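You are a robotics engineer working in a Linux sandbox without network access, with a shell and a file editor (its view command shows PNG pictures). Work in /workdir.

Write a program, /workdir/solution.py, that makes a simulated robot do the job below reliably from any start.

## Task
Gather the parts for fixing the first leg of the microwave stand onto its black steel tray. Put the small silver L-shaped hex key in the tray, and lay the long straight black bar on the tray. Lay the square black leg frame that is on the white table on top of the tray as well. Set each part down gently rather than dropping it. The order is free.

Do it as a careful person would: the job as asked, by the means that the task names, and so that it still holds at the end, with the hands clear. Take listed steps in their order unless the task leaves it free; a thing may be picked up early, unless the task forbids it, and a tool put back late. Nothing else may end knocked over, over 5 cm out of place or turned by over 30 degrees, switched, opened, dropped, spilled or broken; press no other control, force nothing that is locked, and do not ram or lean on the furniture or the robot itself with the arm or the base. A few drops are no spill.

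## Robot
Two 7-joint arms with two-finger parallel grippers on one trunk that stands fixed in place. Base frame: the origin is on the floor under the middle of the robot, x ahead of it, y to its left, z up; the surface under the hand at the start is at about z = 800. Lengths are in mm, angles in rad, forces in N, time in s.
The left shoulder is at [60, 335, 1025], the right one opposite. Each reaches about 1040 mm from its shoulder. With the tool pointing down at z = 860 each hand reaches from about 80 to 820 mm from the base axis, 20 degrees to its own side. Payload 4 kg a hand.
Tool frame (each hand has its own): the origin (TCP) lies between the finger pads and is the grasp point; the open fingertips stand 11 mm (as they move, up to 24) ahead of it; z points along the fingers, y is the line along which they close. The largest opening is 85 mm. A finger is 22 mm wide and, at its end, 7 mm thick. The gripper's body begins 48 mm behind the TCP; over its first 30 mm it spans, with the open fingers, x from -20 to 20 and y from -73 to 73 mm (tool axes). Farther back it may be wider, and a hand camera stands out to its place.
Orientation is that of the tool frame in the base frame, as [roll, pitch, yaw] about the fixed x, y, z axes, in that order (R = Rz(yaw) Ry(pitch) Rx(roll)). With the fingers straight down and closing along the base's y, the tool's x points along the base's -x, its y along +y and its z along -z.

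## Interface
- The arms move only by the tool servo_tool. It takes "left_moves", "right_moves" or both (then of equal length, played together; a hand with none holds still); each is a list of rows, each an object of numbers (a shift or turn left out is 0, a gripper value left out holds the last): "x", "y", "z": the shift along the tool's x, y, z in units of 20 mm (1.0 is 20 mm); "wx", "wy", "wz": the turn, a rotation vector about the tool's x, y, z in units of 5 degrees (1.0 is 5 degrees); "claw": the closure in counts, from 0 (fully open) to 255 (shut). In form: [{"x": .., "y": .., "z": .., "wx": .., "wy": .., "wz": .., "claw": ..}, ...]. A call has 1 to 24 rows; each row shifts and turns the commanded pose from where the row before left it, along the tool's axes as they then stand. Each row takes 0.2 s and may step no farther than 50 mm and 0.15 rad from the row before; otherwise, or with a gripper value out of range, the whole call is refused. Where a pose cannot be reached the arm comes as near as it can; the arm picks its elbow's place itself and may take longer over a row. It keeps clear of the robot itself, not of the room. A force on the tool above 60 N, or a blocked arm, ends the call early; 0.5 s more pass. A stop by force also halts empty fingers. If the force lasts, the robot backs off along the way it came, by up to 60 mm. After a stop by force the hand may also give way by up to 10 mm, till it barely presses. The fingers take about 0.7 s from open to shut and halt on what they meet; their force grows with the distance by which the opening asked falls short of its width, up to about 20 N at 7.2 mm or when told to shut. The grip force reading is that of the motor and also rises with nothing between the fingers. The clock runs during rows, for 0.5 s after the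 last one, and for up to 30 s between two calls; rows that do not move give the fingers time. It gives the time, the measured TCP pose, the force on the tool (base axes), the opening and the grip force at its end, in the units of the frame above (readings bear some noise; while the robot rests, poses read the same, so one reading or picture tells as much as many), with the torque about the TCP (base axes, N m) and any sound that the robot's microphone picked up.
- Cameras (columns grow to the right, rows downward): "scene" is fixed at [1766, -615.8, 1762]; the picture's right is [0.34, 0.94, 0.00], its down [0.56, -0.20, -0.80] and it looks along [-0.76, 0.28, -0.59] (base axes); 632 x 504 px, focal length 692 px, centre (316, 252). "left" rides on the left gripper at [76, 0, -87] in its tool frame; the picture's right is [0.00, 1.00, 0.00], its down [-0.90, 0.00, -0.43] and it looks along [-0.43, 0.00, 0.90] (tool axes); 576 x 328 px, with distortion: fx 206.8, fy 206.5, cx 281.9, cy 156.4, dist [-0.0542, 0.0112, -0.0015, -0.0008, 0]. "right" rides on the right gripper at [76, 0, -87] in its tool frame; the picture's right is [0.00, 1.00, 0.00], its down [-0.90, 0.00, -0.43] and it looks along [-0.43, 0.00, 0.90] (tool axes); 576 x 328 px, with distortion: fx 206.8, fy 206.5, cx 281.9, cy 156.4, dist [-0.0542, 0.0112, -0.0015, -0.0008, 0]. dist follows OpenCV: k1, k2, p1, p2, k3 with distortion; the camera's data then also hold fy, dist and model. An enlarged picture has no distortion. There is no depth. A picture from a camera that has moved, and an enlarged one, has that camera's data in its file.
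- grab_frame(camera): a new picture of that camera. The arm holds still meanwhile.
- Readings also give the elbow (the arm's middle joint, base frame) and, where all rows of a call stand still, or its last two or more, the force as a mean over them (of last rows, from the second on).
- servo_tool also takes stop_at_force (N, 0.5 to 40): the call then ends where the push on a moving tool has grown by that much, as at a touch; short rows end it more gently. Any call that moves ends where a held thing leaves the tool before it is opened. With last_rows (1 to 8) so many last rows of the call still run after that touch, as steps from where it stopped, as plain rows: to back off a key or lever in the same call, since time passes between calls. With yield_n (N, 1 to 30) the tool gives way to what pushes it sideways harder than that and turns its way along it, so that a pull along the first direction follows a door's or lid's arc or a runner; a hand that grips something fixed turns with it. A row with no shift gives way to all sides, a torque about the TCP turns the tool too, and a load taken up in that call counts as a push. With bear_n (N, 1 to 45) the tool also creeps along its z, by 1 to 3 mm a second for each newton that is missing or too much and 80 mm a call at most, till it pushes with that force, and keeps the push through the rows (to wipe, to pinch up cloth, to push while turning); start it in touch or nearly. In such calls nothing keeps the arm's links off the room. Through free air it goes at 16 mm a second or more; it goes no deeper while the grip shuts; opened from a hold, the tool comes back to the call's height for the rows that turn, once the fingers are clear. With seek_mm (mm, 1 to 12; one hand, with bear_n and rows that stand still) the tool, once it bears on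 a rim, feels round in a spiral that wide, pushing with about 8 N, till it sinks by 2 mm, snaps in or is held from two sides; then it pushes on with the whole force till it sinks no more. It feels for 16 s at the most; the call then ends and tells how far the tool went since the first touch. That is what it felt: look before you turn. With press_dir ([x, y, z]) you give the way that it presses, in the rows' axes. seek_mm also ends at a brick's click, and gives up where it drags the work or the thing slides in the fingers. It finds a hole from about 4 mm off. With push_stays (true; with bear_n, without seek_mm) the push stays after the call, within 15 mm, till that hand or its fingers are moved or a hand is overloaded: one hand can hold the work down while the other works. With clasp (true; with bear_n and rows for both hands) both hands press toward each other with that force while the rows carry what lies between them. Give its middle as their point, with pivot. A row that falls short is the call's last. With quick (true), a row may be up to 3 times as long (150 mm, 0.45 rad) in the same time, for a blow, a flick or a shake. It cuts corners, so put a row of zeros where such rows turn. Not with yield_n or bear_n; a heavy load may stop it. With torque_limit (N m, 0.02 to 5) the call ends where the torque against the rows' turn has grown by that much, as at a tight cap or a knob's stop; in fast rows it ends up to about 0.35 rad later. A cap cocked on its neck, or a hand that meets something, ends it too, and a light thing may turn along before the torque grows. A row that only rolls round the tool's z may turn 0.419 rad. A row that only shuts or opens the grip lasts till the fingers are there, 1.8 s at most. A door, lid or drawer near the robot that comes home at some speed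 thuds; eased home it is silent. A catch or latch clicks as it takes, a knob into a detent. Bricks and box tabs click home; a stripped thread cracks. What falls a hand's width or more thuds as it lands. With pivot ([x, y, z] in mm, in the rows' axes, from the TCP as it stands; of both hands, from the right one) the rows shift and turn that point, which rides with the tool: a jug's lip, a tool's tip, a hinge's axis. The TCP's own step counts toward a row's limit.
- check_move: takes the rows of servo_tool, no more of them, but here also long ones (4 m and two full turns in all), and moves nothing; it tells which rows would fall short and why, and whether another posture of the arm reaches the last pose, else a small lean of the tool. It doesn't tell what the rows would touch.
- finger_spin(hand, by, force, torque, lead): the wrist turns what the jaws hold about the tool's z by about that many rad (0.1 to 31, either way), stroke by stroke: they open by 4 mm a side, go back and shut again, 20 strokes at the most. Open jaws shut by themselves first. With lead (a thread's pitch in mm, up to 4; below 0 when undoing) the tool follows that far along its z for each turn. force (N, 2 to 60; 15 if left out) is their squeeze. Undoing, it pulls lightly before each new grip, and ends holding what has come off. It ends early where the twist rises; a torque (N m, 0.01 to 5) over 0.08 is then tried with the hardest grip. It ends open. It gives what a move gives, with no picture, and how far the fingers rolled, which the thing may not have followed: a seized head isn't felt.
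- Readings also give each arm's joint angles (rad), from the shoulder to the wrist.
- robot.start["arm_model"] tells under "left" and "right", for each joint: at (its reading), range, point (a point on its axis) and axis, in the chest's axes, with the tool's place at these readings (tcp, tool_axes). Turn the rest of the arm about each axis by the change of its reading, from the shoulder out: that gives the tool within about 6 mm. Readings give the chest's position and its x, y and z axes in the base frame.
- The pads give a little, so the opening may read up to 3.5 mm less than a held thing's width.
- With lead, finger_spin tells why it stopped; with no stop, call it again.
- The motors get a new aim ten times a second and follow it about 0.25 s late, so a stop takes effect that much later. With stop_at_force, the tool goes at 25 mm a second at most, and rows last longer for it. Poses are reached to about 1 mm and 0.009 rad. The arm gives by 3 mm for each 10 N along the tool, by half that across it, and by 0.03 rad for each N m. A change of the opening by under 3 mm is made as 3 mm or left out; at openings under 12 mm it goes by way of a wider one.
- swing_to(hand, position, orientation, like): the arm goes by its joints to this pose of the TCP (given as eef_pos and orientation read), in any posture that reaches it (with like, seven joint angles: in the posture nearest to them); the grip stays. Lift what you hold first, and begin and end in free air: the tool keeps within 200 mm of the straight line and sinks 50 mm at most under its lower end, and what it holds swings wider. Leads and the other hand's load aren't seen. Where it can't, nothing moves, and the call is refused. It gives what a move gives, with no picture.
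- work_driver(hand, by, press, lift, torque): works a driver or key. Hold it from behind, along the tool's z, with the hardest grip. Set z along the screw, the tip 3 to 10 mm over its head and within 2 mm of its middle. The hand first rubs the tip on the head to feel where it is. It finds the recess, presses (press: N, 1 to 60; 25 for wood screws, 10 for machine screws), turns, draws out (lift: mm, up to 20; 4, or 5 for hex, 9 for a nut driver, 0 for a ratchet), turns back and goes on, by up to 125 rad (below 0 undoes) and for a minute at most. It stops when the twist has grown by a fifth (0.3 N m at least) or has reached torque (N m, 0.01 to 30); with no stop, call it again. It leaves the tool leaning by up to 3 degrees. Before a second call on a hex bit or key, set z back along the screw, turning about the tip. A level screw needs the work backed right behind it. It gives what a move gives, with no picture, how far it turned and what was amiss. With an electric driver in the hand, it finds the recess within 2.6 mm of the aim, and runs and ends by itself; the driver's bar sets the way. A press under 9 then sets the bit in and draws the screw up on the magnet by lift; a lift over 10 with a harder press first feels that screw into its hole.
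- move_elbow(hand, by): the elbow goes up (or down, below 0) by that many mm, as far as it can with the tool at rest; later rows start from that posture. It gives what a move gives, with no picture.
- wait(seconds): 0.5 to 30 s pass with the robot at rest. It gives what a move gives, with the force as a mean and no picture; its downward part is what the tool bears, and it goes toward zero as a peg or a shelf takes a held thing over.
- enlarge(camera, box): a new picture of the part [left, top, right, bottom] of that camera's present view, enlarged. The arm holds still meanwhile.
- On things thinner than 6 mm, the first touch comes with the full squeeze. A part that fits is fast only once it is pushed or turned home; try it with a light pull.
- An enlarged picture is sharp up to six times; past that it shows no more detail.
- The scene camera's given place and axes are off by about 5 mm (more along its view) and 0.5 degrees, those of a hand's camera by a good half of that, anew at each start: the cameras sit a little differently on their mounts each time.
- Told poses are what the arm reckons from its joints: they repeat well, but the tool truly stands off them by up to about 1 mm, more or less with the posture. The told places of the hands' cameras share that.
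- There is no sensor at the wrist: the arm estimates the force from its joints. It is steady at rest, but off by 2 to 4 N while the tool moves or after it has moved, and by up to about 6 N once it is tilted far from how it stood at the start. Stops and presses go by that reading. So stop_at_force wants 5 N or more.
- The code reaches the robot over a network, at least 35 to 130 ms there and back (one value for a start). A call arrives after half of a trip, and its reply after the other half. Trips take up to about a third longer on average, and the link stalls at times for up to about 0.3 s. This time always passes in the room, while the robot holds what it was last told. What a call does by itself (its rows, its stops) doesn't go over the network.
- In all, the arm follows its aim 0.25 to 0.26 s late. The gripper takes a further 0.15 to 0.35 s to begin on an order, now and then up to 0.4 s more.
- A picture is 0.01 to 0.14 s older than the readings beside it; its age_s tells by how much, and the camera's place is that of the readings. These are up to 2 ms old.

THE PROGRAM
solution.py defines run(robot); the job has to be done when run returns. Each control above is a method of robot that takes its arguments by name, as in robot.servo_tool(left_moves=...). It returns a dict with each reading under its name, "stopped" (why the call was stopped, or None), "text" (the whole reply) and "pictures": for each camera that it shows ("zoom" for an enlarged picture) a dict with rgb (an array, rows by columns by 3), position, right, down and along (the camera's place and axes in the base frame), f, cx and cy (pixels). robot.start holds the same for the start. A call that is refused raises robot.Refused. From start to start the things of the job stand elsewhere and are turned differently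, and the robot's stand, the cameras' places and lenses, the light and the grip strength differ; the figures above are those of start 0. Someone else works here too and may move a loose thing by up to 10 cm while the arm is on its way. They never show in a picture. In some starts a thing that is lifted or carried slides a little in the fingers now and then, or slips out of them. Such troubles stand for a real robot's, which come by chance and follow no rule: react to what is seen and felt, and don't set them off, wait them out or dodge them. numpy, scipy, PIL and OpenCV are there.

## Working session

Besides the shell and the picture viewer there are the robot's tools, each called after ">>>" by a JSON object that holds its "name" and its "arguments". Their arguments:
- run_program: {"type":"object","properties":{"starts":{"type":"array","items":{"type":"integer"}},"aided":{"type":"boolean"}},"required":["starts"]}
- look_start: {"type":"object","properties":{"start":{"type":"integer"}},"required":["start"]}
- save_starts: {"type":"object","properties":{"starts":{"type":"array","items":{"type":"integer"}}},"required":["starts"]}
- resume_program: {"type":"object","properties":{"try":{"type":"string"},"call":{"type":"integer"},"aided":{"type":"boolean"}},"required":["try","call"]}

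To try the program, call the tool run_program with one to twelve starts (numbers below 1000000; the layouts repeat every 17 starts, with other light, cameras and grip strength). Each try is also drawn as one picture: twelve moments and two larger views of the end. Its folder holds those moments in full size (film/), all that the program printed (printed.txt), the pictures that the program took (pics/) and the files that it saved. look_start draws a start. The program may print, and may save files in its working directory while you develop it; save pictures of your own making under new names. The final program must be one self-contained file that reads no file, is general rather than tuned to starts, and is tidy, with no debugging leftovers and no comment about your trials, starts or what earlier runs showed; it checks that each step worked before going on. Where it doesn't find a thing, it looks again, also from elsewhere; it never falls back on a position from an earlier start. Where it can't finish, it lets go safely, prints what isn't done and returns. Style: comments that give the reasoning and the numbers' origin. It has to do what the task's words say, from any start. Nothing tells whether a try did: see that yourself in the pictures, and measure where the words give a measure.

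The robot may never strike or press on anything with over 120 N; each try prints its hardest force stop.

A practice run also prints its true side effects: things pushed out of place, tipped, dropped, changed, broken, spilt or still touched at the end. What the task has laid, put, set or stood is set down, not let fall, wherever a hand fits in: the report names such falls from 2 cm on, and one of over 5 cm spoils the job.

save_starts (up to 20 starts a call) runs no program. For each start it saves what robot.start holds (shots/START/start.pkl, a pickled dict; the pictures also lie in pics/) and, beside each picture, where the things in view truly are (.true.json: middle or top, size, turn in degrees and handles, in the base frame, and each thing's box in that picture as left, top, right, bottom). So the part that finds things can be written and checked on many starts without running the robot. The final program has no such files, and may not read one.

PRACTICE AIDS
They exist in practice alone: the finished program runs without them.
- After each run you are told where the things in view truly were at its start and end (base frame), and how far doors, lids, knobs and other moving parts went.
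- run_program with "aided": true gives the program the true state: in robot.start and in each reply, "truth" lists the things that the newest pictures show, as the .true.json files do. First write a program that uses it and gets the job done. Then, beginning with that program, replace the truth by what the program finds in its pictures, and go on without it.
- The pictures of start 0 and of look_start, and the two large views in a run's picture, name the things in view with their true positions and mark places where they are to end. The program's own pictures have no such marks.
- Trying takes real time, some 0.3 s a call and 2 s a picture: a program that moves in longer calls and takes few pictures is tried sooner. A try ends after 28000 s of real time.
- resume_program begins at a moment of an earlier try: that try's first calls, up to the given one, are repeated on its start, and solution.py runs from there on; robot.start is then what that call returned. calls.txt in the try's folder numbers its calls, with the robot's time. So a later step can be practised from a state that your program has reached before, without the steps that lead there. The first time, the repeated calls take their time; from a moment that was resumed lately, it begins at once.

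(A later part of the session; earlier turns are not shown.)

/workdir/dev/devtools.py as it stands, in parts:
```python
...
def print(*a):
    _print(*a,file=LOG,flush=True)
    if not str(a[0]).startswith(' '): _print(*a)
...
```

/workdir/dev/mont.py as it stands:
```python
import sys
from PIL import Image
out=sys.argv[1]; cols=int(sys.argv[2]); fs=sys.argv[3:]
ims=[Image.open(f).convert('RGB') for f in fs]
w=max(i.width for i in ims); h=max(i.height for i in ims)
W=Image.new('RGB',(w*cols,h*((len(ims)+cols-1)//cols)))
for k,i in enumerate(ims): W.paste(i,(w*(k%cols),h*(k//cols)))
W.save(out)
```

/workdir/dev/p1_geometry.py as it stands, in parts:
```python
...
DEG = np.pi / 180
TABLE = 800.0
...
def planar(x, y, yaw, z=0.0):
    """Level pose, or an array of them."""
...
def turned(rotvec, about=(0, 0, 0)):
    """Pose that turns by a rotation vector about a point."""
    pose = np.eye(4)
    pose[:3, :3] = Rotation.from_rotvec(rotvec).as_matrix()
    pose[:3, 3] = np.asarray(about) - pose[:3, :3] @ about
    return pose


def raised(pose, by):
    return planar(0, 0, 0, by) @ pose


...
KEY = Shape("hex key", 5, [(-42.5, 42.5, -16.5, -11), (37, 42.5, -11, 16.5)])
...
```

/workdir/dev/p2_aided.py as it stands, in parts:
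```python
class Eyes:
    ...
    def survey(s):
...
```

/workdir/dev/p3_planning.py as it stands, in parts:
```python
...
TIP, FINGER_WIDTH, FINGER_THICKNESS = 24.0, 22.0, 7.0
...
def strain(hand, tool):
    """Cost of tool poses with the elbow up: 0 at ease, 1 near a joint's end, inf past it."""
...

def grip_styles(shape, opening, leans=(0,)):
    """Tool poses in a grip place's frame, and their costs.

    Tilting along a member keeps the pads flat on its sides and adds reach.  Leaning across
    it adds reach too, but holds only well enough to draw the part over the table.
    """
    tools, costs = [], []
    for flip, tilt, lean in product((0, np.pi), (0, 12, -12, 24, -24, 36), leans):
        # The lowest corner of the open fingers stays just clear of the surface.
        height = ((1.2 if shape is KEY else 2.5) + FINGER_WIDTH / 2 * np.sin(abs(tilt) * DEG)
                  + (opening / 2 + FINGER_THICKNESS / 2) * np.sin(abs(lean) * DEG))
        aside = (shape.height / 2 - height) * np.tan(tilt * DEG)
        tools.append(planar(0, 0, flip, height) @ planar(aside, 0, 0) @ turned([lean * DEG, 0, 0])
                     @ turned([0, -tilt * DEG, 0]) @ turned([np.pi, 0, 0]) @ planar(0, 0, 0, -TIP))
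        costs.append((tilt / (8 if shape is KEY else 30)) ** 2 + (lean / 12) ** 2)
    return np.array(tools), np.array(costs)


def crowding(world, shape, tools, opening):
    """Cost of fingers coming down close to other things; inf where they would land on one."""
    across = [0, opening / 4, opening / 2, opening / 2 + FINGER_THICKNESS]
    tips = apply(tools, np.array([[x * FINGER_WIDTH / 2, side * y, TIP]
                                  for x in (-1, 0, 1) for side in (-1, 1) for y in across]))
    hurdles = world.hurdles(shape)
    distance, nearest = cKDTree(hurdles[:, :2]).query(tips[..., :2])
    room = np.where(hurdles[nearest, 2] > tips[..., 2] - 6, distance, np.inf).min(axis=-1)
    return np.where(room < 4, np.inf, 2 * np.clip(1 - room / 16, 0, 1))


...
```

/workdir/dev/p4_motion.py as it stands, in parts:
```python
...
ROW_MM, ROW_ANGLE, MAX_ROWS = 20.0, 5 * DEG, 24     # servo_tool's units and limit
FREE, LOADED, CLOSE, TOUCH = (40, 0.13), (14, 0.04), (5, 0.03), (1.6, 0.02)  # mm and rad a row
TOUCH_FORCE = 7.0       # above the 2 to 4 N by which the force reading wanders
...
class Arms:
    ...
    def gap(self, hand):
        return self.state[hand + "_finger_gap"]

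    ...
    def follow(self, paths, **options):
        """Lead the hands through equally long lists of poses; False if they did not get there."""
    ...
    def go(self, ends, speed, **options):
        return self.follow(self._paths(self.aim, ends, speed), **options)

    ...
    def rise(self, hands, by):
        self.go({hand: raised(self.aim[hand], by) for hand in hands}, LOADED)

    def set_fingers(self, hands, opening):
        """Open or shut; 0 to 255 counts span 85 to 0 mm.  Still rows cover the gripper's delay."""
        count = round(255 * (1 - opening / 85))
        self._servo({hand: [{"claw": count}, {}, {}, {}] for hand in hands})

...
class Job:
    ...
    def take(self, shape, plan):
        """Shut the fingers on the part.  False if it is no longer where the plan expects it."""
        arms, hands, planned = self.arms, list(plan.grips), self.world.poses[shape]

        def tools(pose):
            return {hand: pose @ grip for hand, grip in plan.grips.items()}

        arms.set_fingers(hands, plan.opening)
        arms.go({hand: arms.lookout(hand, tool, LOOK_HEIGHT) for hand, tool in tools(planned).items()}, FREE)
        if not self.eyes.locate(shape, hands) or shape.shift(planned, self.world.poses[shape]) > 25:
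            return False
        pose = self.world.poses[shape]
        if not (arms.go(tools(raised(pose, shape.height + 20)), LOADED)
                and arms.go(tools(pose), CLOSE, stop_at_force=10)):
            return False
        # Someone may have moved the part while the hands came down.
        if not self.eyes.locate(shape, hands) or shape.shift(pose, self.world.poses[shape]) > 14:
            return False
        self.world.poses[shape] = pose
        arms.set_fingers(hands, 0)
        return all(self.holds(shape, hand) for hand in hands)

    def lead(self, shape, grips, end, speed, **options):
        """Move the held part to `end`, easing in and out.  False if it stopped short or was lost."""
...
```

```bash
cd /workdir; P=runs/006_start0/pics; F=($(ls $P/*zoom.png)); echo ${#F[@]}; python3 dev/mont.py pics/a.png 2 ${F[3]} ${F[6]} ${F[7]} ${F[9]}; grep -h -B1 'held thing' runs/006_start*/log.txt | grep -o 'row [0-9]*' | tr '\n' ' '; tail -12 runs/006_start6/log.txt | sed 's/ T \[[^]]*\]//; s/ q \[[^]]*\]//' | cut -c1-200
```

```text
15
row 3 row 7 row 8 row 12 row 3 row 3 row 12 row 11 row 1 row 4 row 10 row 8     124.6 l 4 [203.1, 706.3, 825.0] F [0.3, 0.0, 8.2] gap 5.6 20.5 
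depth -1.5 z,F before (824.3, 3.3) after 825.0 8.2 gap 5.6 20.5
    126.0 l 4 [202.6, 705.8, 842.7] F [-1.8, 0.2, -0.3] gap 5.6 20.4 
lifted 5.6 842.7 [184.0, 711.0, 821.0] 2 [818.0, 824.0]
    128.3 l 12 [104.2, 744.7, 842.3] F [-0.2, 0.4, 2.3] gap 0.0 17.9 
      !! heard: thud | stopped in row 8 (left hand): the held thing left the tool; the commanded pose is now the measured one
    130.6 l 8 [202.4, 705.0, 841.8] F [-1.8, -0.1, 2.2] gap 0.0 18.1 
    133.6 l 12 [51.3, 766.0, 842.0] F [0.8, -0.3, 0.7] gap 0.0 17.9 
    136.6 l 12 [202.0, 705.2, 841.7] F [-0.9, 0.9, 2.0] gap 0.0 17.7 
moved [0.0, 0.0, 0.0, 0.0] 841.7 [693.0, 609.0, 2.0] 0 [0.0, 5.0]
    138.7 l 4 [201.8, 705.3, 841.8] F [-1.1, 1.1, 1.9] gap 20.0 0.1 
    139.9 l 3 [202.0, 705.6, 872.3] F [-2.1, 1.3, 1.2] gap 20.0 0.0 
```

View /workdir/pics/a.png

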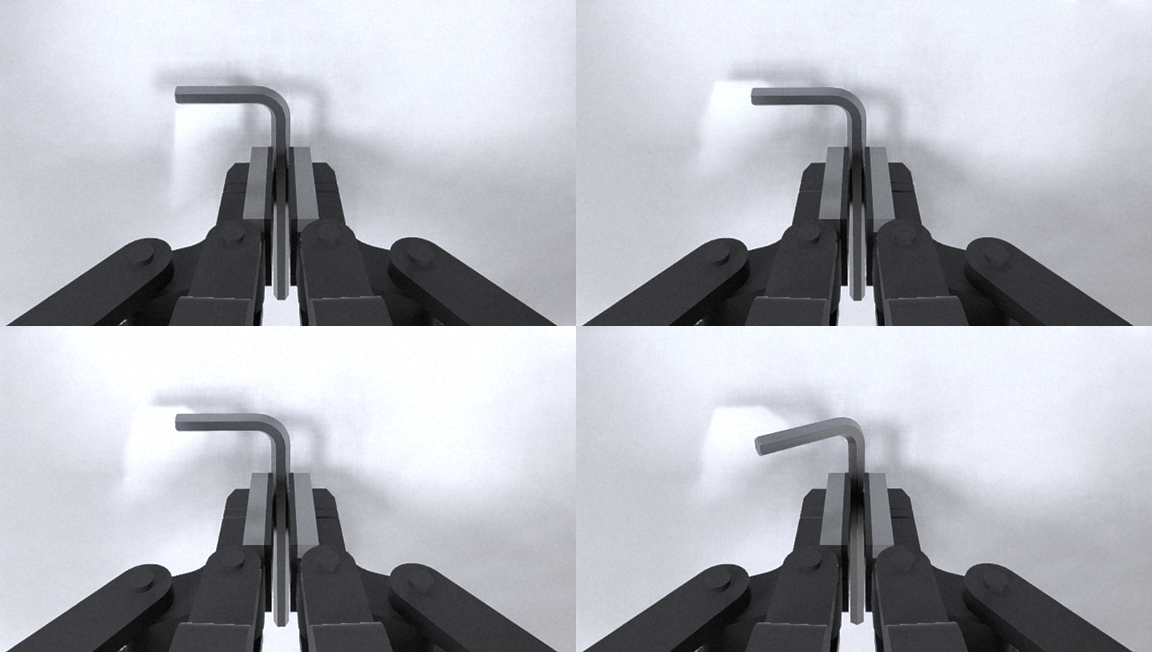

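```bash
cd /workdir; cat dev/p1_geometry.py dev/devtools.py dev/p2_aided.py dev/p3_planning.py dev/p4_motion.py > solution.py; cat > dev/keytest.py <<'EOF'

def run(robot):
    job=Job(robot); job.eyes.survey(); arms=job.arms; w=job.world; h='left'
    def key():
        r=robot.enlarge(camera=h,box=[200,100,370,260]); t=[t for t in r['truth'] if t['name']=='hex key'][0]
        return t
    m=1
    for name,x,y,ang,tilt,op,close,move in VARIANTS:
        pose=w.poses[KEY]
        best=None
        for flip in (0,np.pi):
            height=11*np.sin(tilt*DEG)
            g=planar(x,y*m,ang*m*DEG+flip,height)@planar(8*np.sign(tilt),0,0)@turned([0,-tilt*DEG,0])@turned([np.pi,0,0])@planar(0,0,0,-TIP)
            c=min(strain(h,pose@g),99)
            if best is None or c<best[0]: best=c,g
        if best[0]>50: print(name,'skip'); continue
        T=pose@best[1]
        arms.set_fingers([h],op)
        arms.go({h:raised(T,30)},FREE); arms.go({h:raised(T,5)},CLOSE)
        arms.go({h:raised(T,-2)},TOUCH)
        arms.set_fingers([h],close); g0=(arms.gap(h),arms.state[h+'_grasp_force'],arms.state[h+'_force'][2])
        arms.go({h:raised(T,8)},CLOSE); gaps=[arms.gap(h)]
        for d in ((0,60),(0,0))*3:
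            if arms.gap(h)<close+1: break
            if move: arms.go({h:planar(*d,0,8)@T},(6,1))
            else: arms.follow({h:[arms.aim[h]]*11})
            gaps.append(arms.gap(h))
        print(name,g0,gaps,'HELD' if arms.gap(h)>=close+1 else 'lost')
        if arms.gap(h)>=close+1: arms.go({h:raised(T,0)},TOUCH,stop_at_force=7)
        arms.set_fingers([h],op); arms.rise([h],30)
        t=key(); w.poses[KEY]=planar(*t['centre'][:2],t['yaw']*DEG,TABLE); m=1 if t['tilt']<90 else -1
        if m<0: print('flipped')
VARIANTS=[('still',12,-13.75,0,0,24,0,0),('across L',36,0,0,0,50,0,1),('short arm',40,5,90,0,24,0,1),('tilt20',12,-13.75,0,20,24,0,1),('soft',12,-13.75,0,0,24,3,1),('across L30',31,0,0,0,50,0,1)]*2
EOF
cat dev/keytest.py >> solution.py
```

```text
(no output)
```

>>> {"name": "run_program", "arguments": {"starts": [0,1,7], "aided": true}}

```text
start 0: the program ran to its end; ended at 377 s after 186 calls; force stops 0; side effects: none; picture: runs/007_start0/film.png
truly, at the start (base frame, mm): hex key middle [534.0, 479.0, 802.0], turned -80.0 degrees; steel tray middle [387.0, 72.0, 811.0], turned 95.0 degrees; brace bar middle [802.0, -25.0, 809.0], turned 70.0 degrees; leg frame middle [679.0, -521.0, 809.0], turned -11.0 degrees; screw middle [365.0, -331.0, 805.0], turned -116.0 degrees; screw middle [363.0, -347.0, 805.0], turned -116.0 degrees; screw middle [345.0, -404.0, 805.0], turned 56.0 degrees; screw middle [337.0, -412.0, 805.0], turned -121.0 degrees; screw middle [331.0, -423.0, 805.0], turned 59.0 degrees; screw middle [325.0, -432.0, 805.0], turned -123.0 degrees
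truly, at the end (base frame, mm): hex key middle [581.0, 540.0, 802.0], turned -154.0 degrees; steel tray middle [387.0, 72.0, 811.0], turned 95.0 degrees; brace bar middle [802.0, -25.0, 809.0], turned 70.0 degrees; leg frame middle [679.0, -521.0, 809.0], turned -11.0 degrees; screw middle [325.0, -432.0, 805.0], turned -123.0 degrees; screw middle [331.0, -423.0, 805.0], turned 59.0 degrees; screw middle [337.0, -412.0, 805.0], turned -121.0 degrees; screw middle [345.0, -404.0, 805.0], turned 56.0 degrees; screw middle [363.0, -347.0, 805.0], turned -116.0 degrees; screw middle [365.0, -331.0, 805.0], turned -116.0 degrees
still (5.7, 18.6, 5.3) [5.7, 5.7, 5.7, 5.7, 5.7, 5.7, 5.7] HELD
across L (33.3, 19.9, 3.4) [32.7, 32.7, 32.7, 32.7, 32.7, 32.7, 32.7] HELD
short arm (5.7, 18.2, 3.5) [0.0] lost
tilt20 (5.7, 17.9, 5.8) [5.7, 5.7, 5.7, 5.7, 5.7, 5.7, 5.7] HELD
soft (5.7, 3.7, 7.2) [5.7, 5.7, 5.7, 5.7, 5.7, 5.7, 5.7] HELD
across L30 (33.3, 19.6, 4.0) [33.3, 33.3, 33.3, 33.3, 33.3, 33.3, 33.3] HELD
still (5.7, 17.8, 6.8) [5.7, 5.7, 5.7, 5.7, 5.7, 5.7, 5.7] HELD
across L (33.3, 19.5, 4.2) [32.7, 32.7, 32.7, 32.7, 32.7, 22.5, 0.0] lost
short arm (5.7, 18.3, 6.9) [5.7, 5.7, 5.7, 5.7, 5.7, 5.7, 0.0] lost
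tilt20 (5.7, 18.0, 6.0) [5.7, 5.7, 5.7, 5.7, 5.7, 5.7, 5.7] HELD
soft (5.7, 5.4, 5.0) [5.7, 5.7, 5.7, 5.7, 5.7, 5.7, 5.7] HELD
across L30 (33.3, 19.8, 4.7) [33.3, 33.3, 33.3, 33.3, 33.3, 33.3, 33.3] HELD

start 1: the program ran to its end; ended at 348 s after 173 calls; force stops 0; side effects: none; picture: runs/007_start1/film.png
truly, at the start (base frame, mm): hex key middle [603.0, 490.0, 802.0], turned 64.0 degrees; steel tray middle [411.0, 65.0, 811.0], turned -169.0 degrees; brace bar middle [892.0, 1.0, 809.0], turned 125.0 degrees; leg frame middle [703.0, -543.0, 809.0], turned 93.0 degrees; screw middle [365.0, -331.0, 805.0], turned -116.0 degrees; screw middle [363.0, -347.0, 805.0], turned -116.0 degrees; screw middle [345.0, -404.0, 805.0], turned 56.0 degrees; screw middle [337.0, -413.0, 805.0], turned -121.0 degrees; screw middle [331.0, -423.0, 805.0], turned 59.0 degrees; screw middle [325.0, -433.0, 805.0], turned -123.0 degrees
truly, at the end (base frame, mm): hex key middle [618.0, 634.0, 802.0], turned -86.0 degrees; steel tray middle [411.0, 65.0, 811.0], turned -169.0 degrees; brace bar middle [892.0, 1.0, 809.0], turned 125.0 degrees; leg frame middle [703.0, -543.0, 809.0], turned 93.0 degrees; screw middle [325.0, -433.0, 805.0], turned -123.0 degrees; screw middle [331.0, -423.0, 805.0], turned 59.0 degrees; screw middle [337.0, -413.0, 805.0], turned -121.0 degrees; screw middle [345.0, -404.0, 805.0], turned 56.0 degrees; screw middle [363.0, -347.0, 805.0], turned -116.0 degrees; screw middle [365.0, -331.0, 805.0], turned -116.0 degrees
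still (5.4, 32.8, 5.1) [5.4, 5.4, 5.4, 5.4, 5.4, 5.4, 5.4] HELD
across L (33.3, 33.6, 1.7) [33.3, 33.3, 33.3, 33.3, 33.3, 33.3, 33.3] HELD
short arm (5.4, 32.3, 4.5) [5.4, 5.4, 5.4, 5.4, 5.4, 5.4, 5.4] HELD
tilt20 (5.4, 32.1, 3.3) [5.4, 5.4, 5.4, 5.4, 5.4, 5.4, 5.4] HELD
soft (5.4, 32.9, 3.2) [5.4, 5.4, 5.4, 5.4, 5.4, 2.0] lost
across L30 (33.3, 35.2, 2.5) [0.0] lost
still (5.4, 33.0, 5.9) [5.4, 5.4, 4.8, 4.8, 4.8, 4.8, 4.8] HELD
across L (33.3, 34.7, 2.9) [0.0] lost
short arm (5.4, 33.0, 3.1) [5.4, 5.4, 5.4, 5.4, 5.4, 5.4, 5.4] HELD
tilt20 (5.4, 32.4, 3.3) [5.4, 5.4, 5.4, 5.4, 5.4, 4.8, 4.8] HELD
soft (5.4, 32.6, 5.7) [5.4, 5.4, 5.4, 5.4, 5.4, 5.4, 5.4] HELD
across L30 (33.3, 34.9, 3.0) [33.3, 0.0] lost

start 7: the program ran to its end; ended at 375 s after 184 calls; force stops 0; side effects: none; picture: runs/007_start7/film.png
truly, at the start (base frame, mm): hex key middle [551.0, 520.0, 802.0], turned -28.0 degrees; steel tray middle [425.0, 52.0, 811.0], turned -96.0 degrees; brace bar middle [711.0, 191.0, 809.0], turned -96.0 degrees; leg frame middle [635.0, -667.0, 809.0], turned -89.0 degrees; screw middle [365.0, -331.0, 805.0], turned -116.0 degrees; screw middle [363.0, -347.0, 805.0], turned -116.0 degrees; screw middle [345.0, -404.0, 805.0], turned 56.0 degrees; screw middle [337.0, -413.0, 805.0], turned -121.0 degrees; screw middle [331.0, -423.0, 805.0], turned 59.0 degrees; screw middle [325.0, -433.0, 805.0], turned -123.0 degrees
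truly, at the end (base frame, mm): hex key middle [553.0, 565.0, 802.0], turned -47.0 degrees; steel tray middle [425.0, 52.0, 811.0], turned -96.0 degrees; brace bar middle [711.0, 191.0, 809.0], turned -96.0 degrees; leg frame middle [635.0, -667.0, 809.0], turned -89.0 degrees; screw middle [325.0, -433.0, 805.0], turned -123.0 degrees; screw middle [331.0, -423.0, 805.0], turned 59.0 degrees; screw middle [337.0, -413.0, 805.0], turned -121.0 degrees; screw middle [345.0, -404.0, 805.0], turned 56.0 degrees; screw middle [363.0, -347.0, 805.0], turned -116.0 degrees; screw middle [365.0, -331.0, 805.0], turned -116.0 degrees
still (5.6, 24.4, 6.1) [5.6, 5.6, 5.6, 5.6, 5.6, 5.6, 5.6] HELD
across L (33.2, 26.0, 3.0) [0.0] lost
short arm (5.6, 24.1, 5.8) [5.6, 5.6, 5.6, 5.6, 5.6, 5.6, 5.6] HELD
tilt20 (5.6, 24.0, 5.0) [5.6, 5.6, 5.6, 5.6, 5.2, 5.2, 5.2] HELD
soft (5.6, 24.1, 5.2) [5.6, 5.6, 5.6, 0.0] lost
across L30 (33.2, 26.1, 3.8) [33.2, 33.2, 33.2, 33.2, 33.2, 33.2, 33.2] HELD
still (5.6, 24.0, 4.6) [5.6, 5.6, 5.6, 5.6, 5.6, 5.6, 5.6] HELD
across L (33.2, 25.7, 4.4) [33.2, 33.2, 33.2, 33.2, 33.2, 33.2, 32.8] HELD
short arm (5.6, 24.5, 7.5) [5.6, 5.6, 5.6, 5.6, 5.6, 5.6, 5.6] HELD
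tilt20 (5.6, 24.0, 5.1) [5.6, 5.6, 5.6, 5.6, 5.6, 5.6, 5.6] HELD
soft (5.6, 24.1, 6.9) [5.6, 5.6, 5.6, 5.6, 5.6, 5.6, 5.6] HELD
across L30 (33.2, 25.9, 3.5) [33.2, 33.2, 33.2, 33.2, 33.2, 33.2, 33.2] HELD
```

```bash
cd /workdir; python3 - <<'EOF'
s=open('dev/keytest.py').read()
s=s[:s.index('VARIANTS=[')]+"VARIANTS=[('tilt%d'%t,10,-13.75,0,t,24,0,1) for t in (20,30,40,10,20,30,40,10,20,30,40,0,0)]\n"
s=s.replace("((0,60),(0,0))*3","((0,150),(0,0))*3").replace("(6,1)","(14,1)")
s=s.replace("""        if m<0: print('flipped')""","""        print(' ',t)""")
s=s.replace("""        print(name,g0,gaps,'HELD' if arms.gap(h)>=close+1 else 'lost')""","""        t=key(); print(name,g0,gaps,'HELD' if arms.gap(h)>=close+1 else 'lost',t['tilt'],t['foot_top_z'])""")
s=s.replace("""            if move: arms.go({h:planar(*d,0,8)@T}""","""            if move: arms.go({h:planar(0,d[1]*(1 if pose[1,3]<600 else -1),0,8)@T}""")
open('dev/keytest.py','w').write(s)
EOF
cat dev/p1_geometry.py dev/devtools.py dev/p2_aided.py dev/p3_planning.py dev/p4_motion.py dev/keytest.py > solution.py
```

```text
(no output)
```

>>> {"name": "run_program", "arguments": {"starts": [0,1,6], "aided": true}}

```text
start 0: the program ran to its end; ended at 370 s after 202 calls; force stops 0; side effects: none; picture: runs/008_start0/film.png
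truly, at the start (base frame, mm): hex key middle [534.0, 479.0, 802.0], turned -80.0 degrees; steel tray middle [387.0, 72.0, 811.0], turned 95.0 degrees; brace bar middle [802.0, -25.0, 809.0], turned 70.0 degrees; leg frame middle [679.0, -521.0, 809.0], turned -11.0 degrees; screw middle [365.0, -331.0, 805.0], turned -116.0 degrees; screw middle [363.0, -347.0, 805.0], turned -116.0 degrees; screw middle [345.0, -404.0, 805.0], turned 56.0 degrees; screw middle [337.0, -412.0, 805.0], turned -121.0 degrees; screw middle [331.0, -423.0, 805.0], turned 59.0 degrees; screw middle [325.0, -432.0, 805.0], turned -123.0 degrees
truly, at the end (base frame, mm): hex key middle [554.0, 480.0, 802.0], turned -79.0 degrees; steel tray middle [387.0, 72.0, 811.0], turned 95.0 degrees; brace bar middle [802.0, -25.0, 809.0], turned 70.0 degrees; leg frame middle [679.0, -521.0, 809.0], turned -11.0 degrees; screw middle [325.0, -432.0, 805.0], turned -123.0 degrees; screw middle [331.0, -423.0, 805.0], turned 59.0 degrees; screw middle [337.0, -412.0, 805.0], turned -121.0 degrees; screw middle [345.0, -404.0, 805.0], turned 56.0 degrees; screw middle [363.0, -347.0, 805.0], turned -116.0 degrees; screw middle [365.0, -331.0, 805.0], turned -116.0 degrees
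tilt20 (5.7, 18.1, 2.6) [5.7, 5.7, 5.7, 5.7, 5.7, 5.7, 5.1] HELD 20 [796.0, 816.0]
tilt30 (5.7, 18.4, 6.1) [5.7, 5.7, 5.7, 5.7, 5.7, 5.7, 5.7] HELD 0 [810.0, 815.0]
tilt40 (5.7, 18.6, 7.2) [5.7, 5.7, 5.7, 5.7, 5.7, 5.7, 5.7] HELD 0 [809.0, 814.0]
tilt10 (5.1, 17.2, 6.3) [5.1, 4.8, 4.8, 4.8, 4.8, 4.8, 4.8] HELD 29 [808.0, 828.0]
tilt20 (5.7, 18.4, 4.2) [5.7, 5.7, 5.7, 5.1, 5.1, 5.1, 5.1] HELD 23 [790.0, 818.0]
tilt30 (5.7, 17.9, 7.1) [5.7, 5.7, 5.7, 5.7, 5.1, 5.1, 0.0] lost 0 [800.0, 805.0]
tilt40 (5.7, 18.0, 7.2) [5.7, 5.7, 5.7, 5.7, 5.7, 5.7, 5.7] HELD 3 [806.0, 813.0]
tilt10 (5.7, 17.9, 8.2) [0.0] lost 0 [800.0, 805.0]
tilt20 (5.7, 18.2, 7.1) [5.7, 5.7, 5.7, 5.7, 5.1, 5.1, 5.1] HELD 22 [790.0, 818.0]
tilt30 (5.7, 18.4, 7.8) [5.7, 5.7, 5.7, 0.0] lost 0 [800.0, 805.0]
tilt40 (5.7, 17.7, 9.7) [5.7, 5.7, 5.7, 5.7, 5.7, 5.7, 5.7] HELD 5 [804.0, 813.0]
tilt0 (5.7, 17.7, 6.4) [5.7, 5.7, 5.7, 0.0] lost 0 [800.0, 805.0]
tilt0 (5.7, 18.3, 6.9) [5.7, 0.0] lost 0 [800.0, 805.0]

start 1: the program ran to its end; ended at 388 s after 209 calls; force stops 0; side effects: none; picture: runs/008_start1/film.png
truly, at the start (base frame, mm): hex key middle [603.0, 490.0, 802.0], turned 64.0 degrees; steel tray middle [411.0, 65.0, 811.0], turned -169.0 degrees; brace bar middle [892.0, 1.0, 809.0], turned 125.0 degrees; leg frame middle [703.0, -543.0, 809.0], turned 93.0 degrees; screw middle [365.0, -331.0, 805.0], turned -116.0 degrees; screw middle [363.0, -347.0, 805.0], turned -116.0 degrees; screw middle [345.0, -404.0, 805.0], turned 56.0 degrees; screw middle [337.0, -413.0, 805.0], turned -121.0 degrees; screw middle [331.0, -423.0, 805.0], turned 59.0 degrees; screw middle [325.0, -433.0, 805.0], turned -123.0 degrees
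truly, at the end (base frame, mm): hex key middle [586.0, 527.0, 802.0], turned 66.0 degrees; steel tray middle [411.0, 65.0, 811.0], turned -169.0 degrees; brace bar middle [892.0, 1.0, 809.0], turned 125.0 degrees; leg frame middle [703.0, -543.0, 809.0], turned 93.0 degrees; screw middle [325.0, -433.0, 805.0], turned -123.0 degrees; screw middle [331.0, -423.0, 805.0], turned 59.0 degrees; screw middle [337.0, -413.0, 805.0], turned -121.0 degrees; screw middle [345.0, -404.0, 805.0], turned 56.0 degrees; screw middle [363.0, -347.0, 805.0], turned -116.0 degrees; screw middle [365.0, -331.0, 805.0], turned -116.0 degrees
tilt20 (5.4, 32.9, 2.7) [5.4, 5.4, 5.4, 4.8, 4.8, 4.8, 4.8] HELD 27 [804.0, 830.0]
tilt30 (5.4, 32.7, 3.9) [5.4, 5.4, 5.4, 5.4, 5.4, 5.4, 5.4] HELD 4 [806.0, 814.0]
tilt40 (5.4, 32.4, 4.7) [5.4, 5.4, 5.4, 5.4, 5.4, 5.4, 5.4] HELD 0 [808.0, 813.0]
tilt10 (5.4, 32.9, 4.0) [0.0] lost 0 [800.0, 805.0]
tilt20 (5.4, 32.9, 3.8) [5.4, 5.4, 5.4, 5.4, 5.4, 5.4, 5.4] HELD 0 [810.0, 815.0]
tilt30 (5.4, 32.3, 3.1) [5.4, 5.4, 5.4, 5.4, 5.4, 5.4, 5.4] HELD 0 [809.0, 814.0]
tilt40 (5.4, 32.7, 4.5) [5.4, 5.4, 5.4, 5.4, 5.4, 4.8, 4.8] HELD 33 [804.0, 830.0]
tilt10 (4.8, 32.5, 2.7) [4.8, 4.8, 4.8, 4.8, 4.8, 4.8, 4.8] HELD 29 [808.0, 829.0]
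tilt20 (5.4, 32.8, 3.6) [5.4, 5.4, 5.4, 5.4, 5.4, 5.4, 5.4] HELD 0 [808.0, 813.0]
tilt30 (5.4, 32.9, 3.7) [5.4, 5.4, 5.4, 5.4, 5.4, 5.4, 4.8] HELD 32 [804.0, 830.0]
tilt40 (5.4, 32.7, 5.3) [5.4, 5.4, 5.4, 5.4, 5.4, 5.4, 5.4] HELD 0 [808.0, 813.0]
tilt0 (5.4, 32.9, 5.6) [5.4, 5.4, 5.4, 0.0] lost 0 [800.0, 805.0]
tilt0 (5.4, 33.3, 3.6) [5.4, 5.4, 5.4, 0.0] lost 0 [800.0, 805.0]

start 6: the program ran to its end; ended at 206 s after 110 calls; force stops 0; side effects: none; picture: runs/008_start6/film.png
truly, at the start (base frame, mm): hex key middle [497.0, 534.0, 802.0], turned 26.0 degrees; steel tray middle [374.0, 104.0, 811.0], turned 3.0 degrees; brace bar middle [712.0, 116.0, 809.0], turned -87.0 degrees; leg frame middle [717.0, -491.0, 809.0], turned 15.0 degrees; screw middle [315.0, -331.0, 805.0], turned -116.0 degrees; screw middle [313.0, -347.0, 805.0], turned -116.0 degrees; screw middle [295.0, -404.0, 805.0], turned 56.0 degrees
truly, at the end (base frame, mm): hex key middle [486.0, 665.0, 802.0], turned 28.0 degrees; steel tray middle [374.0, 104.0, 811.0], turned 3.0 degrees; brace bar middle [712.0, 116.0, 809.0], turned -87.0 degrees; leg frame middle [717.0, -491.0, 809.0], turned 15.0 degrees; screw middle [275.0, -433.0, 805.0], turned -123.0 degrees; screw middle [281.0, -423.0, 805.0], turned 59.0 degrees; screw middle [287.0, -413.0, 805.0], turned -121.0 degrees; screw middle [295.0, -404.0, 805.0], turned 56.0 degrees; screw middle [313.0, -347.0, 805.0], turned -116.0 degrees; screw middle [315.0, -331.0, 805.0], turned -116.0 degrees
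tilt20 (5.6, 19.9, 7.2) [5.6, 5.6, 5.6, 5.6, 5.2, 5.2, 5.2] HELD 25 [805.0, 825.0]
tilt30 skip
tilt40 skip
tilt10 (5.2, 19.8, 8.9) [5.2, 5.2, 5.2, 4.0, 3.6, 3.6, 3.6] HELD 28 [803.0, 825.0]
tilt20 (5.6, 20.4, 10.7) [5.6, 5.6, 5.6, 5.6, 5.6, 5.6, 5.6] HELD 0 [805.0, 811.0]
tilt30 skip
tilt40 skip
tilt10 (5.6, 20.4, 8.0) [0.0] lost 0 [800.0, 805.0]
tilt20 (5.6, 19.9, 8.0) [5.6, 5.6, 5.6, 5.6, 5.2, 5.2, 5.2] HELD 18 [793.0, 816.0]
tilt30 skip
tilt40 skip
tilt0 (5.6, 20.4, 7.1) [5.6, 5.6, 5.6, 5.6, 5.6, 5.6, 5.6] HELD 0 [806.0, 811.0]
tilt0 (5.6, 20.3, 9.6) [5.6, 5.6, 0.0] lost 0 [800.0, 805.0]
```

```bash
cd /workdir; python3 - <<'EOF'
p='dev/p3_planning.py'
s=open(p).read()
a=s.index('def grip_styles'); b=s.index('def crowding')
s=s[:a]+'''def grip_styles(shape, opening, leans=(0,)):
    """Tool poses in a grip place's frame, and their costs.

    Tilting along a member keeps the pads flat on its sides and adds reach.  Leaning across
    it adds reach too, but holds only well enough to draw the part over the table.  The key
    is widest 2.5 mm above the table, where upright fingers have only their very edge; a
    tilted pad gets its corner farther round it.
    """
    tilts, best_tilt, clearance = ((24, -24, 36), 30, 0) if shape is KEY else ((0, 12, -12, 24, -24, 36), 0, 2.5)
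    tools, costs = [], []
    for flip, tilt, lean in product((0, np.pi), tilts, leans):
        # The lowest corner of the open fingers keeps the clearance from the surface.
        height = (clearance + FINGER_WIDTH / 2 * np.sin(abs(tilt) * DEG)
                  + (opening + FINGER_THICKNESS) / 2 * np.sin(abs(lean) * DEG))
        aside = np.sign(tilt) * 8 if shape is KEY else (shape.height / 2 - height) * np.tan(tilt * DEG)
        tools.append(planar(0, 0, flip, height) @ planar(aside, 0, 0) @ turned([lean * DEG, 0, 0])
                     @ turned([0, -tilt * DEG, 0]) @ turned([np.pi, 0, 0]) @ planar(0, 0, 0, -TIP))
        costs.append(((abs(tilt) - best_tilt) / 30) ** 2 + (lean / 12) ** 2)
    return np.array(tools), np.array(costs)


'''+s[b:]
open(p,'w').write(s)
p='dev/p4_motion.py'
s=open(p).read()
s=s.replace('''                and arms.go(tools(pose), CLOSE, stop_at_force=10)):
            return False
''','''                and arms.go(tools(raised(pose, 3)), CLOSE, stop_at_force=10)):
            return False
''').replace('''        self.world.poses[shape] = pose
        arms.set_fingers(hands, 0)
''','''        self.world.poses[shape] = pose
        # For the thin key the fingertips rest on the surface: 2 mm too deep is about 6 N.
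        arms.go(tools(raised(pose, -2 if shape is KEY else 0)), TOUCH)
        arms.set_fingers(hands, 0)
''').replace("(14, 0.04)","(12, 0.04)")
open(p,'w').write(s)
EOF
cat dev/p1_geometry.py dev/devtools.py dev/p2_aided.py dev/p3_planning.py dev/p4_motion.py > solution.py; python3 dev/plan_test.py | grep  "LOOP\|NO PLAN"
```

```text
(no output)
```

>>> {"name": "run_program", "arguments": {"starts": [1,2,3,4,5,8,9,12], "aided": true}}

```text
start 1: the program ran to its end; ended at 215 s after 135 calls; force stops 0; side effects: none; picture: runs/009_start1/film.png
truly, at the start (base frame, mm): hex key middle [603.0, 490.0, 802.0], turned 64.0 degrees; steel tray middle [411.0, 65.0, 811.0], turned -169.0 degrees; brace bar middle [892.0, 1.0, 809.0], turned 125.0 degrees; leg frame middle [703.0, -543.0, 809.0], turned 93.0 degrees; screw middle [365.0, -331.0, 805.0], turned -116.0 degrees; screw middle [363.0, -347.0, 805.0], turned -116.0 degrees; screw middle [345.0, -404.0, 805.0], turned 56.0 degrees; screw middle [337.0, -413.0, 805.0], turned -121.0 degrees; screw middle [331.0, -423.0, 805.0], turned 59.0 degrees; screw middle [325.0, -433.0, 805.0], turned -123.0 degrees
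truly, at the end (base frame, mm): hex key middle [390.0, 172.0, 804.0], turned 71.0 degrees; steel tray middle [411.0, 65.0, 811.0], turned -169.0 degrees; brace bar middle [411.0, 63.0, 811.0], turned 156.0 degrees; leg frame middle [427.0, 45.0, 831.0], turned 38.0 degrees; screw middle [325.0, -433.0, 805.0], turned -123.0 degrees; screw middle [331.0, -423.0, 805.0], turned 59.0 degrees; screw middle [337.0, -413.0, 805.0], turned -121.0 degrees; screw middle [345.0, -404.0, 805.0], turned 56.0 degrees; screw middle [363.0, -347.0, 805.0], turned -116.0 degrees; screw middle [365.0, -331.0, 805.0], turned -116.0 degrees
hex key True
bar True
leg frame True

start 2: the program ran to its end; ended at 204 s after 135 calls; force stops 0; side effects: none; picture: runs/009_start2/film.png
truly, at the start (base frame, mm): hex key middle [336.0, 591.0, 802.0], turned -80.0 degrees; steel tray middle [392.0, 131.0, 811.0], turned -172.0 degrees; brace bar middle [819.0, 293.0, 809.0], turned 70.0 degrees; leg frame middle [664.0, -421.0, 809.0], turned 24.0 degrees; screw middle [365.0, -281.0, 805.0], turned -116.0 degrees; screw middle [363.0, -297.0, 805.0], turned -116.0 degrees; screw middle [345.0, -354.0, 805.0], turned 56.0 degrees; screw middle [337.0, -363.0, 805.0], turned -121.0 degrees; screw middle [331.0, -373.0, 805.0], turned 59.0 degrees; screw middle [325.0, -383.0, 805.0], turned -123.0 degrees
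truly, at the end (base frame, mm): hex key middle [376.0, 239.0, 804.0], turned -97.0 degrees; steel tray middle [392.0, 131.0, 811.0], turned -172.0 degrees; brace bar middle [392.0, 132.0, 811.0], turned 43.0 degrees; leg frame middle [384.0, 106.0, 831.0], turned -19.0 degrees; screw middle [325.0, -383.0, 805.0], turned -123.0 degrees; screw middle [331.0, -373.0, 805.0], turned 59.0 degrees; screw middle [337.0, -363.0, 805.0], turned -121.0 degrees; screw middle [345.0, -354.0, 805.0], turned 56.0 degrees; screw middle [363.0, -297.0, 805.0], turned -116.0 degrees; screw middle [365.0, -281.0, 805.0], turned -116.0 degrees
hex key True
bar True
leg frame True

start 3: the program ran to its end; ended at 183 s after 111 calls; force stops 0; side effects: none; picture: runs/009_start3/film.png
truly, at the start (base frame, mm): hex key middle [389.0, 574.0, 802.0], turned 56.0 degrees; steel tray middle [421.0, 290.0, 811.0], turned -180.0 degrees; brace bar middle [934.0, 73.0, 809.0], turned 129.0 degrees; leg frame middle [606.0, -450.0, 809.0], turned -180.0 degrees; screw middle [365.0, -281.0, 805.0], turned -116.0 degrees; screw middle [363.0, -297.0, 805.0], turned -116.0 degrees; screw middle [345.0, -354.0, 805.0], turned 56.0 degrees; screw middle [337.0, -363.0, 805.0], turned -121.0 degrees; screw middle [331.0, -373.0, 805.0], turned 59.0 degrees; screw middle [325.0, -383.0, 805.0], turned -123.0 degrees
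truly, at the end (base frame, mm): hex key middle [422.0, 178.0, 804.0], turned 60.0 degrees; steel tray middle [421.0, 290.0, 811.0], turned -180.0 degrees; brace bar middle [421.0, 290.0, 811.0], turned 145.0 degrees; leg frame middle [420.0, 292.0, 831.0], turned 122.0 degrees; screw middle [325.0, -383.0, 805.0], turned -123.0 degrees; screw middle [331.0, -373.0, 805.0], turned 59.0 degrees; screw middle [337.0, -363.0, 805.0], turned -121.0 degrees; screw middle [345.0, -354.0, 805.0], turned 56.0 degrees; screw middle [363.0, -297.0, 805.0], turned -116.0 degrees; screw middle [365.0, -281.0, 805.0], turned -116.0 degrees
hex key True
bar True
leg frame True

start 4: the program ran to its end; ended at 176 s after 112 calls; force stops 0; side effects: none; picture: runs/009_start4/film.png
truly, at the start (base frame, mm): hex key middle [259.0, 454.0, 802.0], turned -53.0 degrees; steel tray middle [394.0, 115.0, 811.0], turned 90.0 degrees; brace bar middle [768.0, 296.0, 809.0], turned 69.0 degrees; leg frame middle [799.0, -439.0, 809.0], turned 159.0 degrees; screw middle [315.0, -281.0, 805.0], turned -116.0 degrees; screw middle [313.0, -297.0, 805.0], turned -116.0 degrees; screw middle [295.0, -354.0, 805.0], turned 56.0 degrees; screw middle [287.0, -363.0, 805.0], turned -121.0 degrees; screw middle [281.0, -373.0, 805.0], turned 59.0 degrees; screw middle [275.0, -383.0, 805.0], turned -123.0 degrees
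truly, at the end (base frame, mm): hex key middle [282.0, 116.0, 804.0], turned -60.0 degrees; steel tray middle [394.0, 115.0, 811.0], turned 90.0 degrees; brace bar middle [395.0, 115.0, 811.0], turned 55.0 degrees; leg frame middle [394.0, 113.0, 831.0], turned 164.0 degrees; screw middle [275.0, -383.0, 805.0], turned -123.0 degrees; screw middle [281.0, -373.0, 805.0], turned 59.0 degrees; screw middle [287.0, -363.0, 805.0], turned -121.0 degrees; screw middle [295.0, -354.0, 805.0], turned 56.0 degrees; screw middle [313.0, -297.0, 805.0], turned -116.0 degrees; screw middle [315.0, -281.0, 805.0], turned -116.0 degrees
hex key True
bar True
leg frame True

start 5: the program ran to its end; ended at 218 s after 131 calls; force stops 0; side effects: none; picture: runs/009_start5/film.png
truly, at the start (base frame, mm): hex key middle [706.0, 379.0, 802.0], turned 160.0 degrees; steel tray middle [494.0, 65.0, 811.0], turned 90.0 degrees; brace bar middle [943.0, 24.0, 809.0], turned -140.0 degrees; leg frame middle [880.0, -428.0, 809.0], turned -91.0 degrees; screw middle [415.0, -331.0, 805.0], turned -116.0 degrees; screw middle [413.0, -347.0, 805.0], turned -116.0 degrees; screw middle [395.0, -404.0, 805.0], turned 56.0 degrees; screw middle [387.0, -413.0, 805.0], turned -121.0 degrees; screw middle [381.0, -423.0, 805.0], turned 59.0 degrees; screw middle [375.0, -433.0, 805.0], turned -123.0 degrees
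truly, at the end (base frame, mm): hex key middle [602.0, 64.0, 804.0], turned 180.0 degrees; steel tray middle [494.0, 65.0, 811.0], turned 90.0 degrees; brace bar middle [495.0, 64.0, 811.0], turned -125.0 degrees; leg frame middle [470.0, 78.0, 831.0], turned -117.0 degrees; screw middle [375.0, -433.0, 805.0], turned -123.0 degrees; screw middle [381.0, -423.0, 805.0], turned 59.0 degrees; screw middle [387.0, -413.0, 805.0], turned -121.0 degrees; screw middle [395.0, -404.0, 805.0], turned 56.0 degrees; screw middle [413.0, -347.0, 805.0], turned -116.0 degrees; screw middle [415.0, -331.0, 805.0], turned -116.0 degrees
hex key True
bar True
leg frame True

start 8: the program ran to its end; ended at 180 s after 110 calls; force stops 0; side effects: none; picture: runs/009_start8/film.png
truly, at the start (base frame, mm): hex key middle [400.0, 405.0, 802.0], turned 125.0 degrees; steel tray middle [360.0, -3.0, 811.0], turned -12.0 degrees; brace bar middle [861.0, 13.0, 809.0], turned -56.0 degrees; leg frame middle [608.0, -533.0, 809.0], turned 4.0 degrees; screw middle [315.0, -381.0, 805.0], turned -116.0 degrees; screw middle [313.0, -397.0, 805.0], turned -116.0 degrees
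truly, at the end (base frame, mm): hex key middle [385.0, 106.0, 804.0], turned 123.0 degrees; steel tray middle [360.0, -3.0, 811.0], turned -12.0 degrees; brace bar middle [357.0, -2.0, 811.0], turned -157.0 degrees; leg frame middle [362.0, -1.0, 831.0], turned 46.0 degrees; screw middle [275.0, -482.0, 805.0], turned -123.0 degrees; screw middle [281.0, -473.0, 805.0], turned 59.0 degrees; screw middle [287.0, -462.0, 805.0], turned -121.0 degrees; screw middle [295.0, -454.0, 805.0], turned 56.0 degrees; screw middle [313.0, -397.0, 805.0], turned -116.0 degrees; screw middle [315.0, -381.0, 805.0], turned -116.0 degrees
hex key True
bar True
leg frame True

start 9: the program ran to its end; ended at 170 s after 112 calls; force stops 0; side effects: none; picture: runs/009_start9/film.png
truly, at the start (base frame, mm): hex key middle [387.0, 384.0, 802.0], turned -21.0 degrees; steel tray middle [494.0, 65.0, 811.0], turned 90.0 degrees; brace bar middle [947.0, 128.0, 809.0], turned 131.0 degrees; leg frame middle [690.0, -426.0, 809.0], turned 90.0 degrees; screw middle [415.0, -331.0, 805.0], turned -116.0 degrees; screw middle [413.0, -347.0, 805.0], turned -116.0 degrees; screw middle [395.0, -404.0, 805.0], turned 56.0 degrees; screw middle [387.0, -413.0, 805.0], turned -121.0 degrees; screw middle [381.0, -423.0, 805.0], turned 59.0 degrees; screw middle [375.0, -433.0, 805.0], turned -123.0 degrees
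truly, at the end (base frame, mm): hex key middle [383.0, 65.0, 804.0], turned -15.0 degrees; steel tray middle [494.0, 65.0, 811.0], turned 90.0 degrees; brace bar middle [495.0, 65.0, 811.0], turned 125.0 degrees; leg frame middle [496.0, 63.0, 831.0], turned 32.0 degrees; screw middle [375.0, -433.0, 805.0], turned -123.0 degrees; screw middle [381.0, -423.0, 805.0], turned 59.0 degrees; screw middle [387.0, -413.0, 805.0], turned -121.0 degrees; screw middle [395.0, -404.0, 805.0], turned 56.0 degrees; screw middle [413.0, -347.0, 805.0], turned -116.0 degrees; screw middle [415.0, -331.0, 805.0], turned -116.0 degrees
hex key True
bar True
leg frame True

start 12: the program ran to its end; ended at 214 s after 133 calls; force stops 0; side effects: none; picture: runs/009_start12/film.png
truly, at the start (base frame, mm): hex key middle [474.0, 347.0, 802.0], turned 6.0 degrees; steel tray middle [444.0, 15.0, 811.0], turned 90.0 degrees; brace bar middle [931.0, 127.0, 809.0], turned -159.0 degrees; leg frame middle [695.0, -517.0, 809.0], turned -75.0 degrees; screw middle [365.0, -381.0, 805.0], turned -116.0 degrees; screw middle [363.0, -397.0, 805.0], turned -116.0 degrees; screw middle [345.0, -454.0, 805.0], turned 56.0 degrees; screw middle [337.0, -462.0, 805.0], turned -121.0 degrees; screw middle [331.0, -473.0, 805.0], turned 59.0 degrees; screw middle [325.0, -482.0, 805.0], turned -123.0 degrees
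truly, at the end (base frame, mm): hex key middle [333.0, 15.0, 804.0], turned 0.0 degrees; steel tray middle [444.0, 15.0, 811.0], turned 90.0 degrees; brace bar middle [445.0, 14.0, 811.0], turned -125.0 degrees; leg frame middle [444.0, 14.0, 831.0], turned -24.0 degrees; screw middle [325.0, -482.0, 805.0], turned -123.0 degrees; screw middle [331.0, -473.0, 805.0], turned 59.0 degrees; screw middle [337.0, -462.0, 805.0], turned -121.0 degrees; screw middle [345.0, -454.0, 805.0], turned 56.0 degrees; screw middle [363.0, -397.0, 805.0], turned -116.0 degrees; screw middle [365.0, -381.0, 805.0], turned -116.0 degrees
hex key True
bar True
leg frame True
```

```bash
cd /workdir; grep -h '!!\|check:' runs/009_*/log.txt | sed 's/row [0-9]*//; s/(\(left\|right\) hand)//' | cut -c1-150 | sort | uniq -c | sort -rn | head; grep 'see ' runs/009_*/log.txt | awk '{for(i=1;i<=NF;i++) if($i=="shift" && $(i+1)>8) print}' | cut -c1-170; echo; python3 - <<'EOF'
import re,glob,numpy as np
for f in sorted(glob.glob('/workdir/runs/009_*/log.txt')):
    F=[np.linalg.norm(eval(m)) for m in re.findall(r' F (\[[^\]]*\])',open(f).read())]
    print(f.split('/')[-2],round(max(F),1),end='; ')
EOF
cd /workdir; ls runs/009_start1/film | tail -4
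```

```text
     36    check: every is in reach
     26       !! stopped in  : the force on the tool changed by as much as was asked; the commanded pose now lies on the row's line, as far along as the tool 
      1    check: left hand would fall short:  (row 8: the arm would meet the robot's body; short by 61.0 mm and 0.175 rad; another posture of the arm reaches

009_start1 6.7; 009_start12 7.1; 009_start2 6.4; 009_start3 6.7; 009_start4 6.8; 009_start5 7.9; 009_start8 6.8; 009_start9 7.7; 08_134s.png
09_165s.png
10_190s.png
11_215s.png
```

>>> {"name": "save_starts", "arguments": {"starts": [101,102,103,104,105,106,107,108,109,110,111,112,113,114,115,116,117]}}

```text
shots/101: start.pkl, pics/000_scene.true.json, pics/000_right.true.json, pics/000_left.true.json
shots/102: start.pkl, pics/000_scene.true.json, pics/000_right.true.json, pics/000_left.true.json
shots/103: start.pkl, pics/000_scene.true.json, pics/000_right.true.json, pics/000_left.true.json
shots/104: start.pkl, pics/000_scene.true.json, pics/000_right.true.json, pics/000_left.true.json
shots/105: start.pkl, pics/000_scene.true.json, pics/000_right.true.json, pics/000_left.true.json
shots/106: start.pkl, pics/000_scene.true.json, pics/000_right.true.json, pics/000_left.true.json
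shots/107: start.pkl, pics/000_scene.true.json, pics/000_right.true.json, pics/000_left.true.json
shots/108: start.pkl, pics/000_scene.true.json, pics/000_right.true.json, pics/000_left.true.json
shots/109: start.pkl, pics/000_scene.true.json, pics/000_right.true.json, pics/000_left.true.json
shots/110: start.pkl, pics/000_scene.true.json, pics/000_right.true.json, pics/000_left.true.json
shots/111: start.pkl, pics/000_scene.true.json, pics/000_right.true.json, pics/000_left.true.json
shots/112: start.pkl, pics/000_scene.true.json, pics/000_right.true.json, pics/000_left.true.json
shots/113: start.pkl, pics/000_scene.true.json, pics/000_right.true.json, pics/000_left.true.json
shots/114: start.pkl, pics/000_scene.true.json, pics/000_right.true.json, pics/000_left.true.json
shots/115: start.pkl, pics/000_scene.true.json, pics/000_right.true.json, pics/000_left.true.json
shots/116: start.pkl, pics/000_scene.true.json, pics/000_right.true.json, pics/000_left.true.json
shots/117: start.pkl, pics/000_scene.true.json, pics/000_right.true.json, pics/000_left.true.json
```

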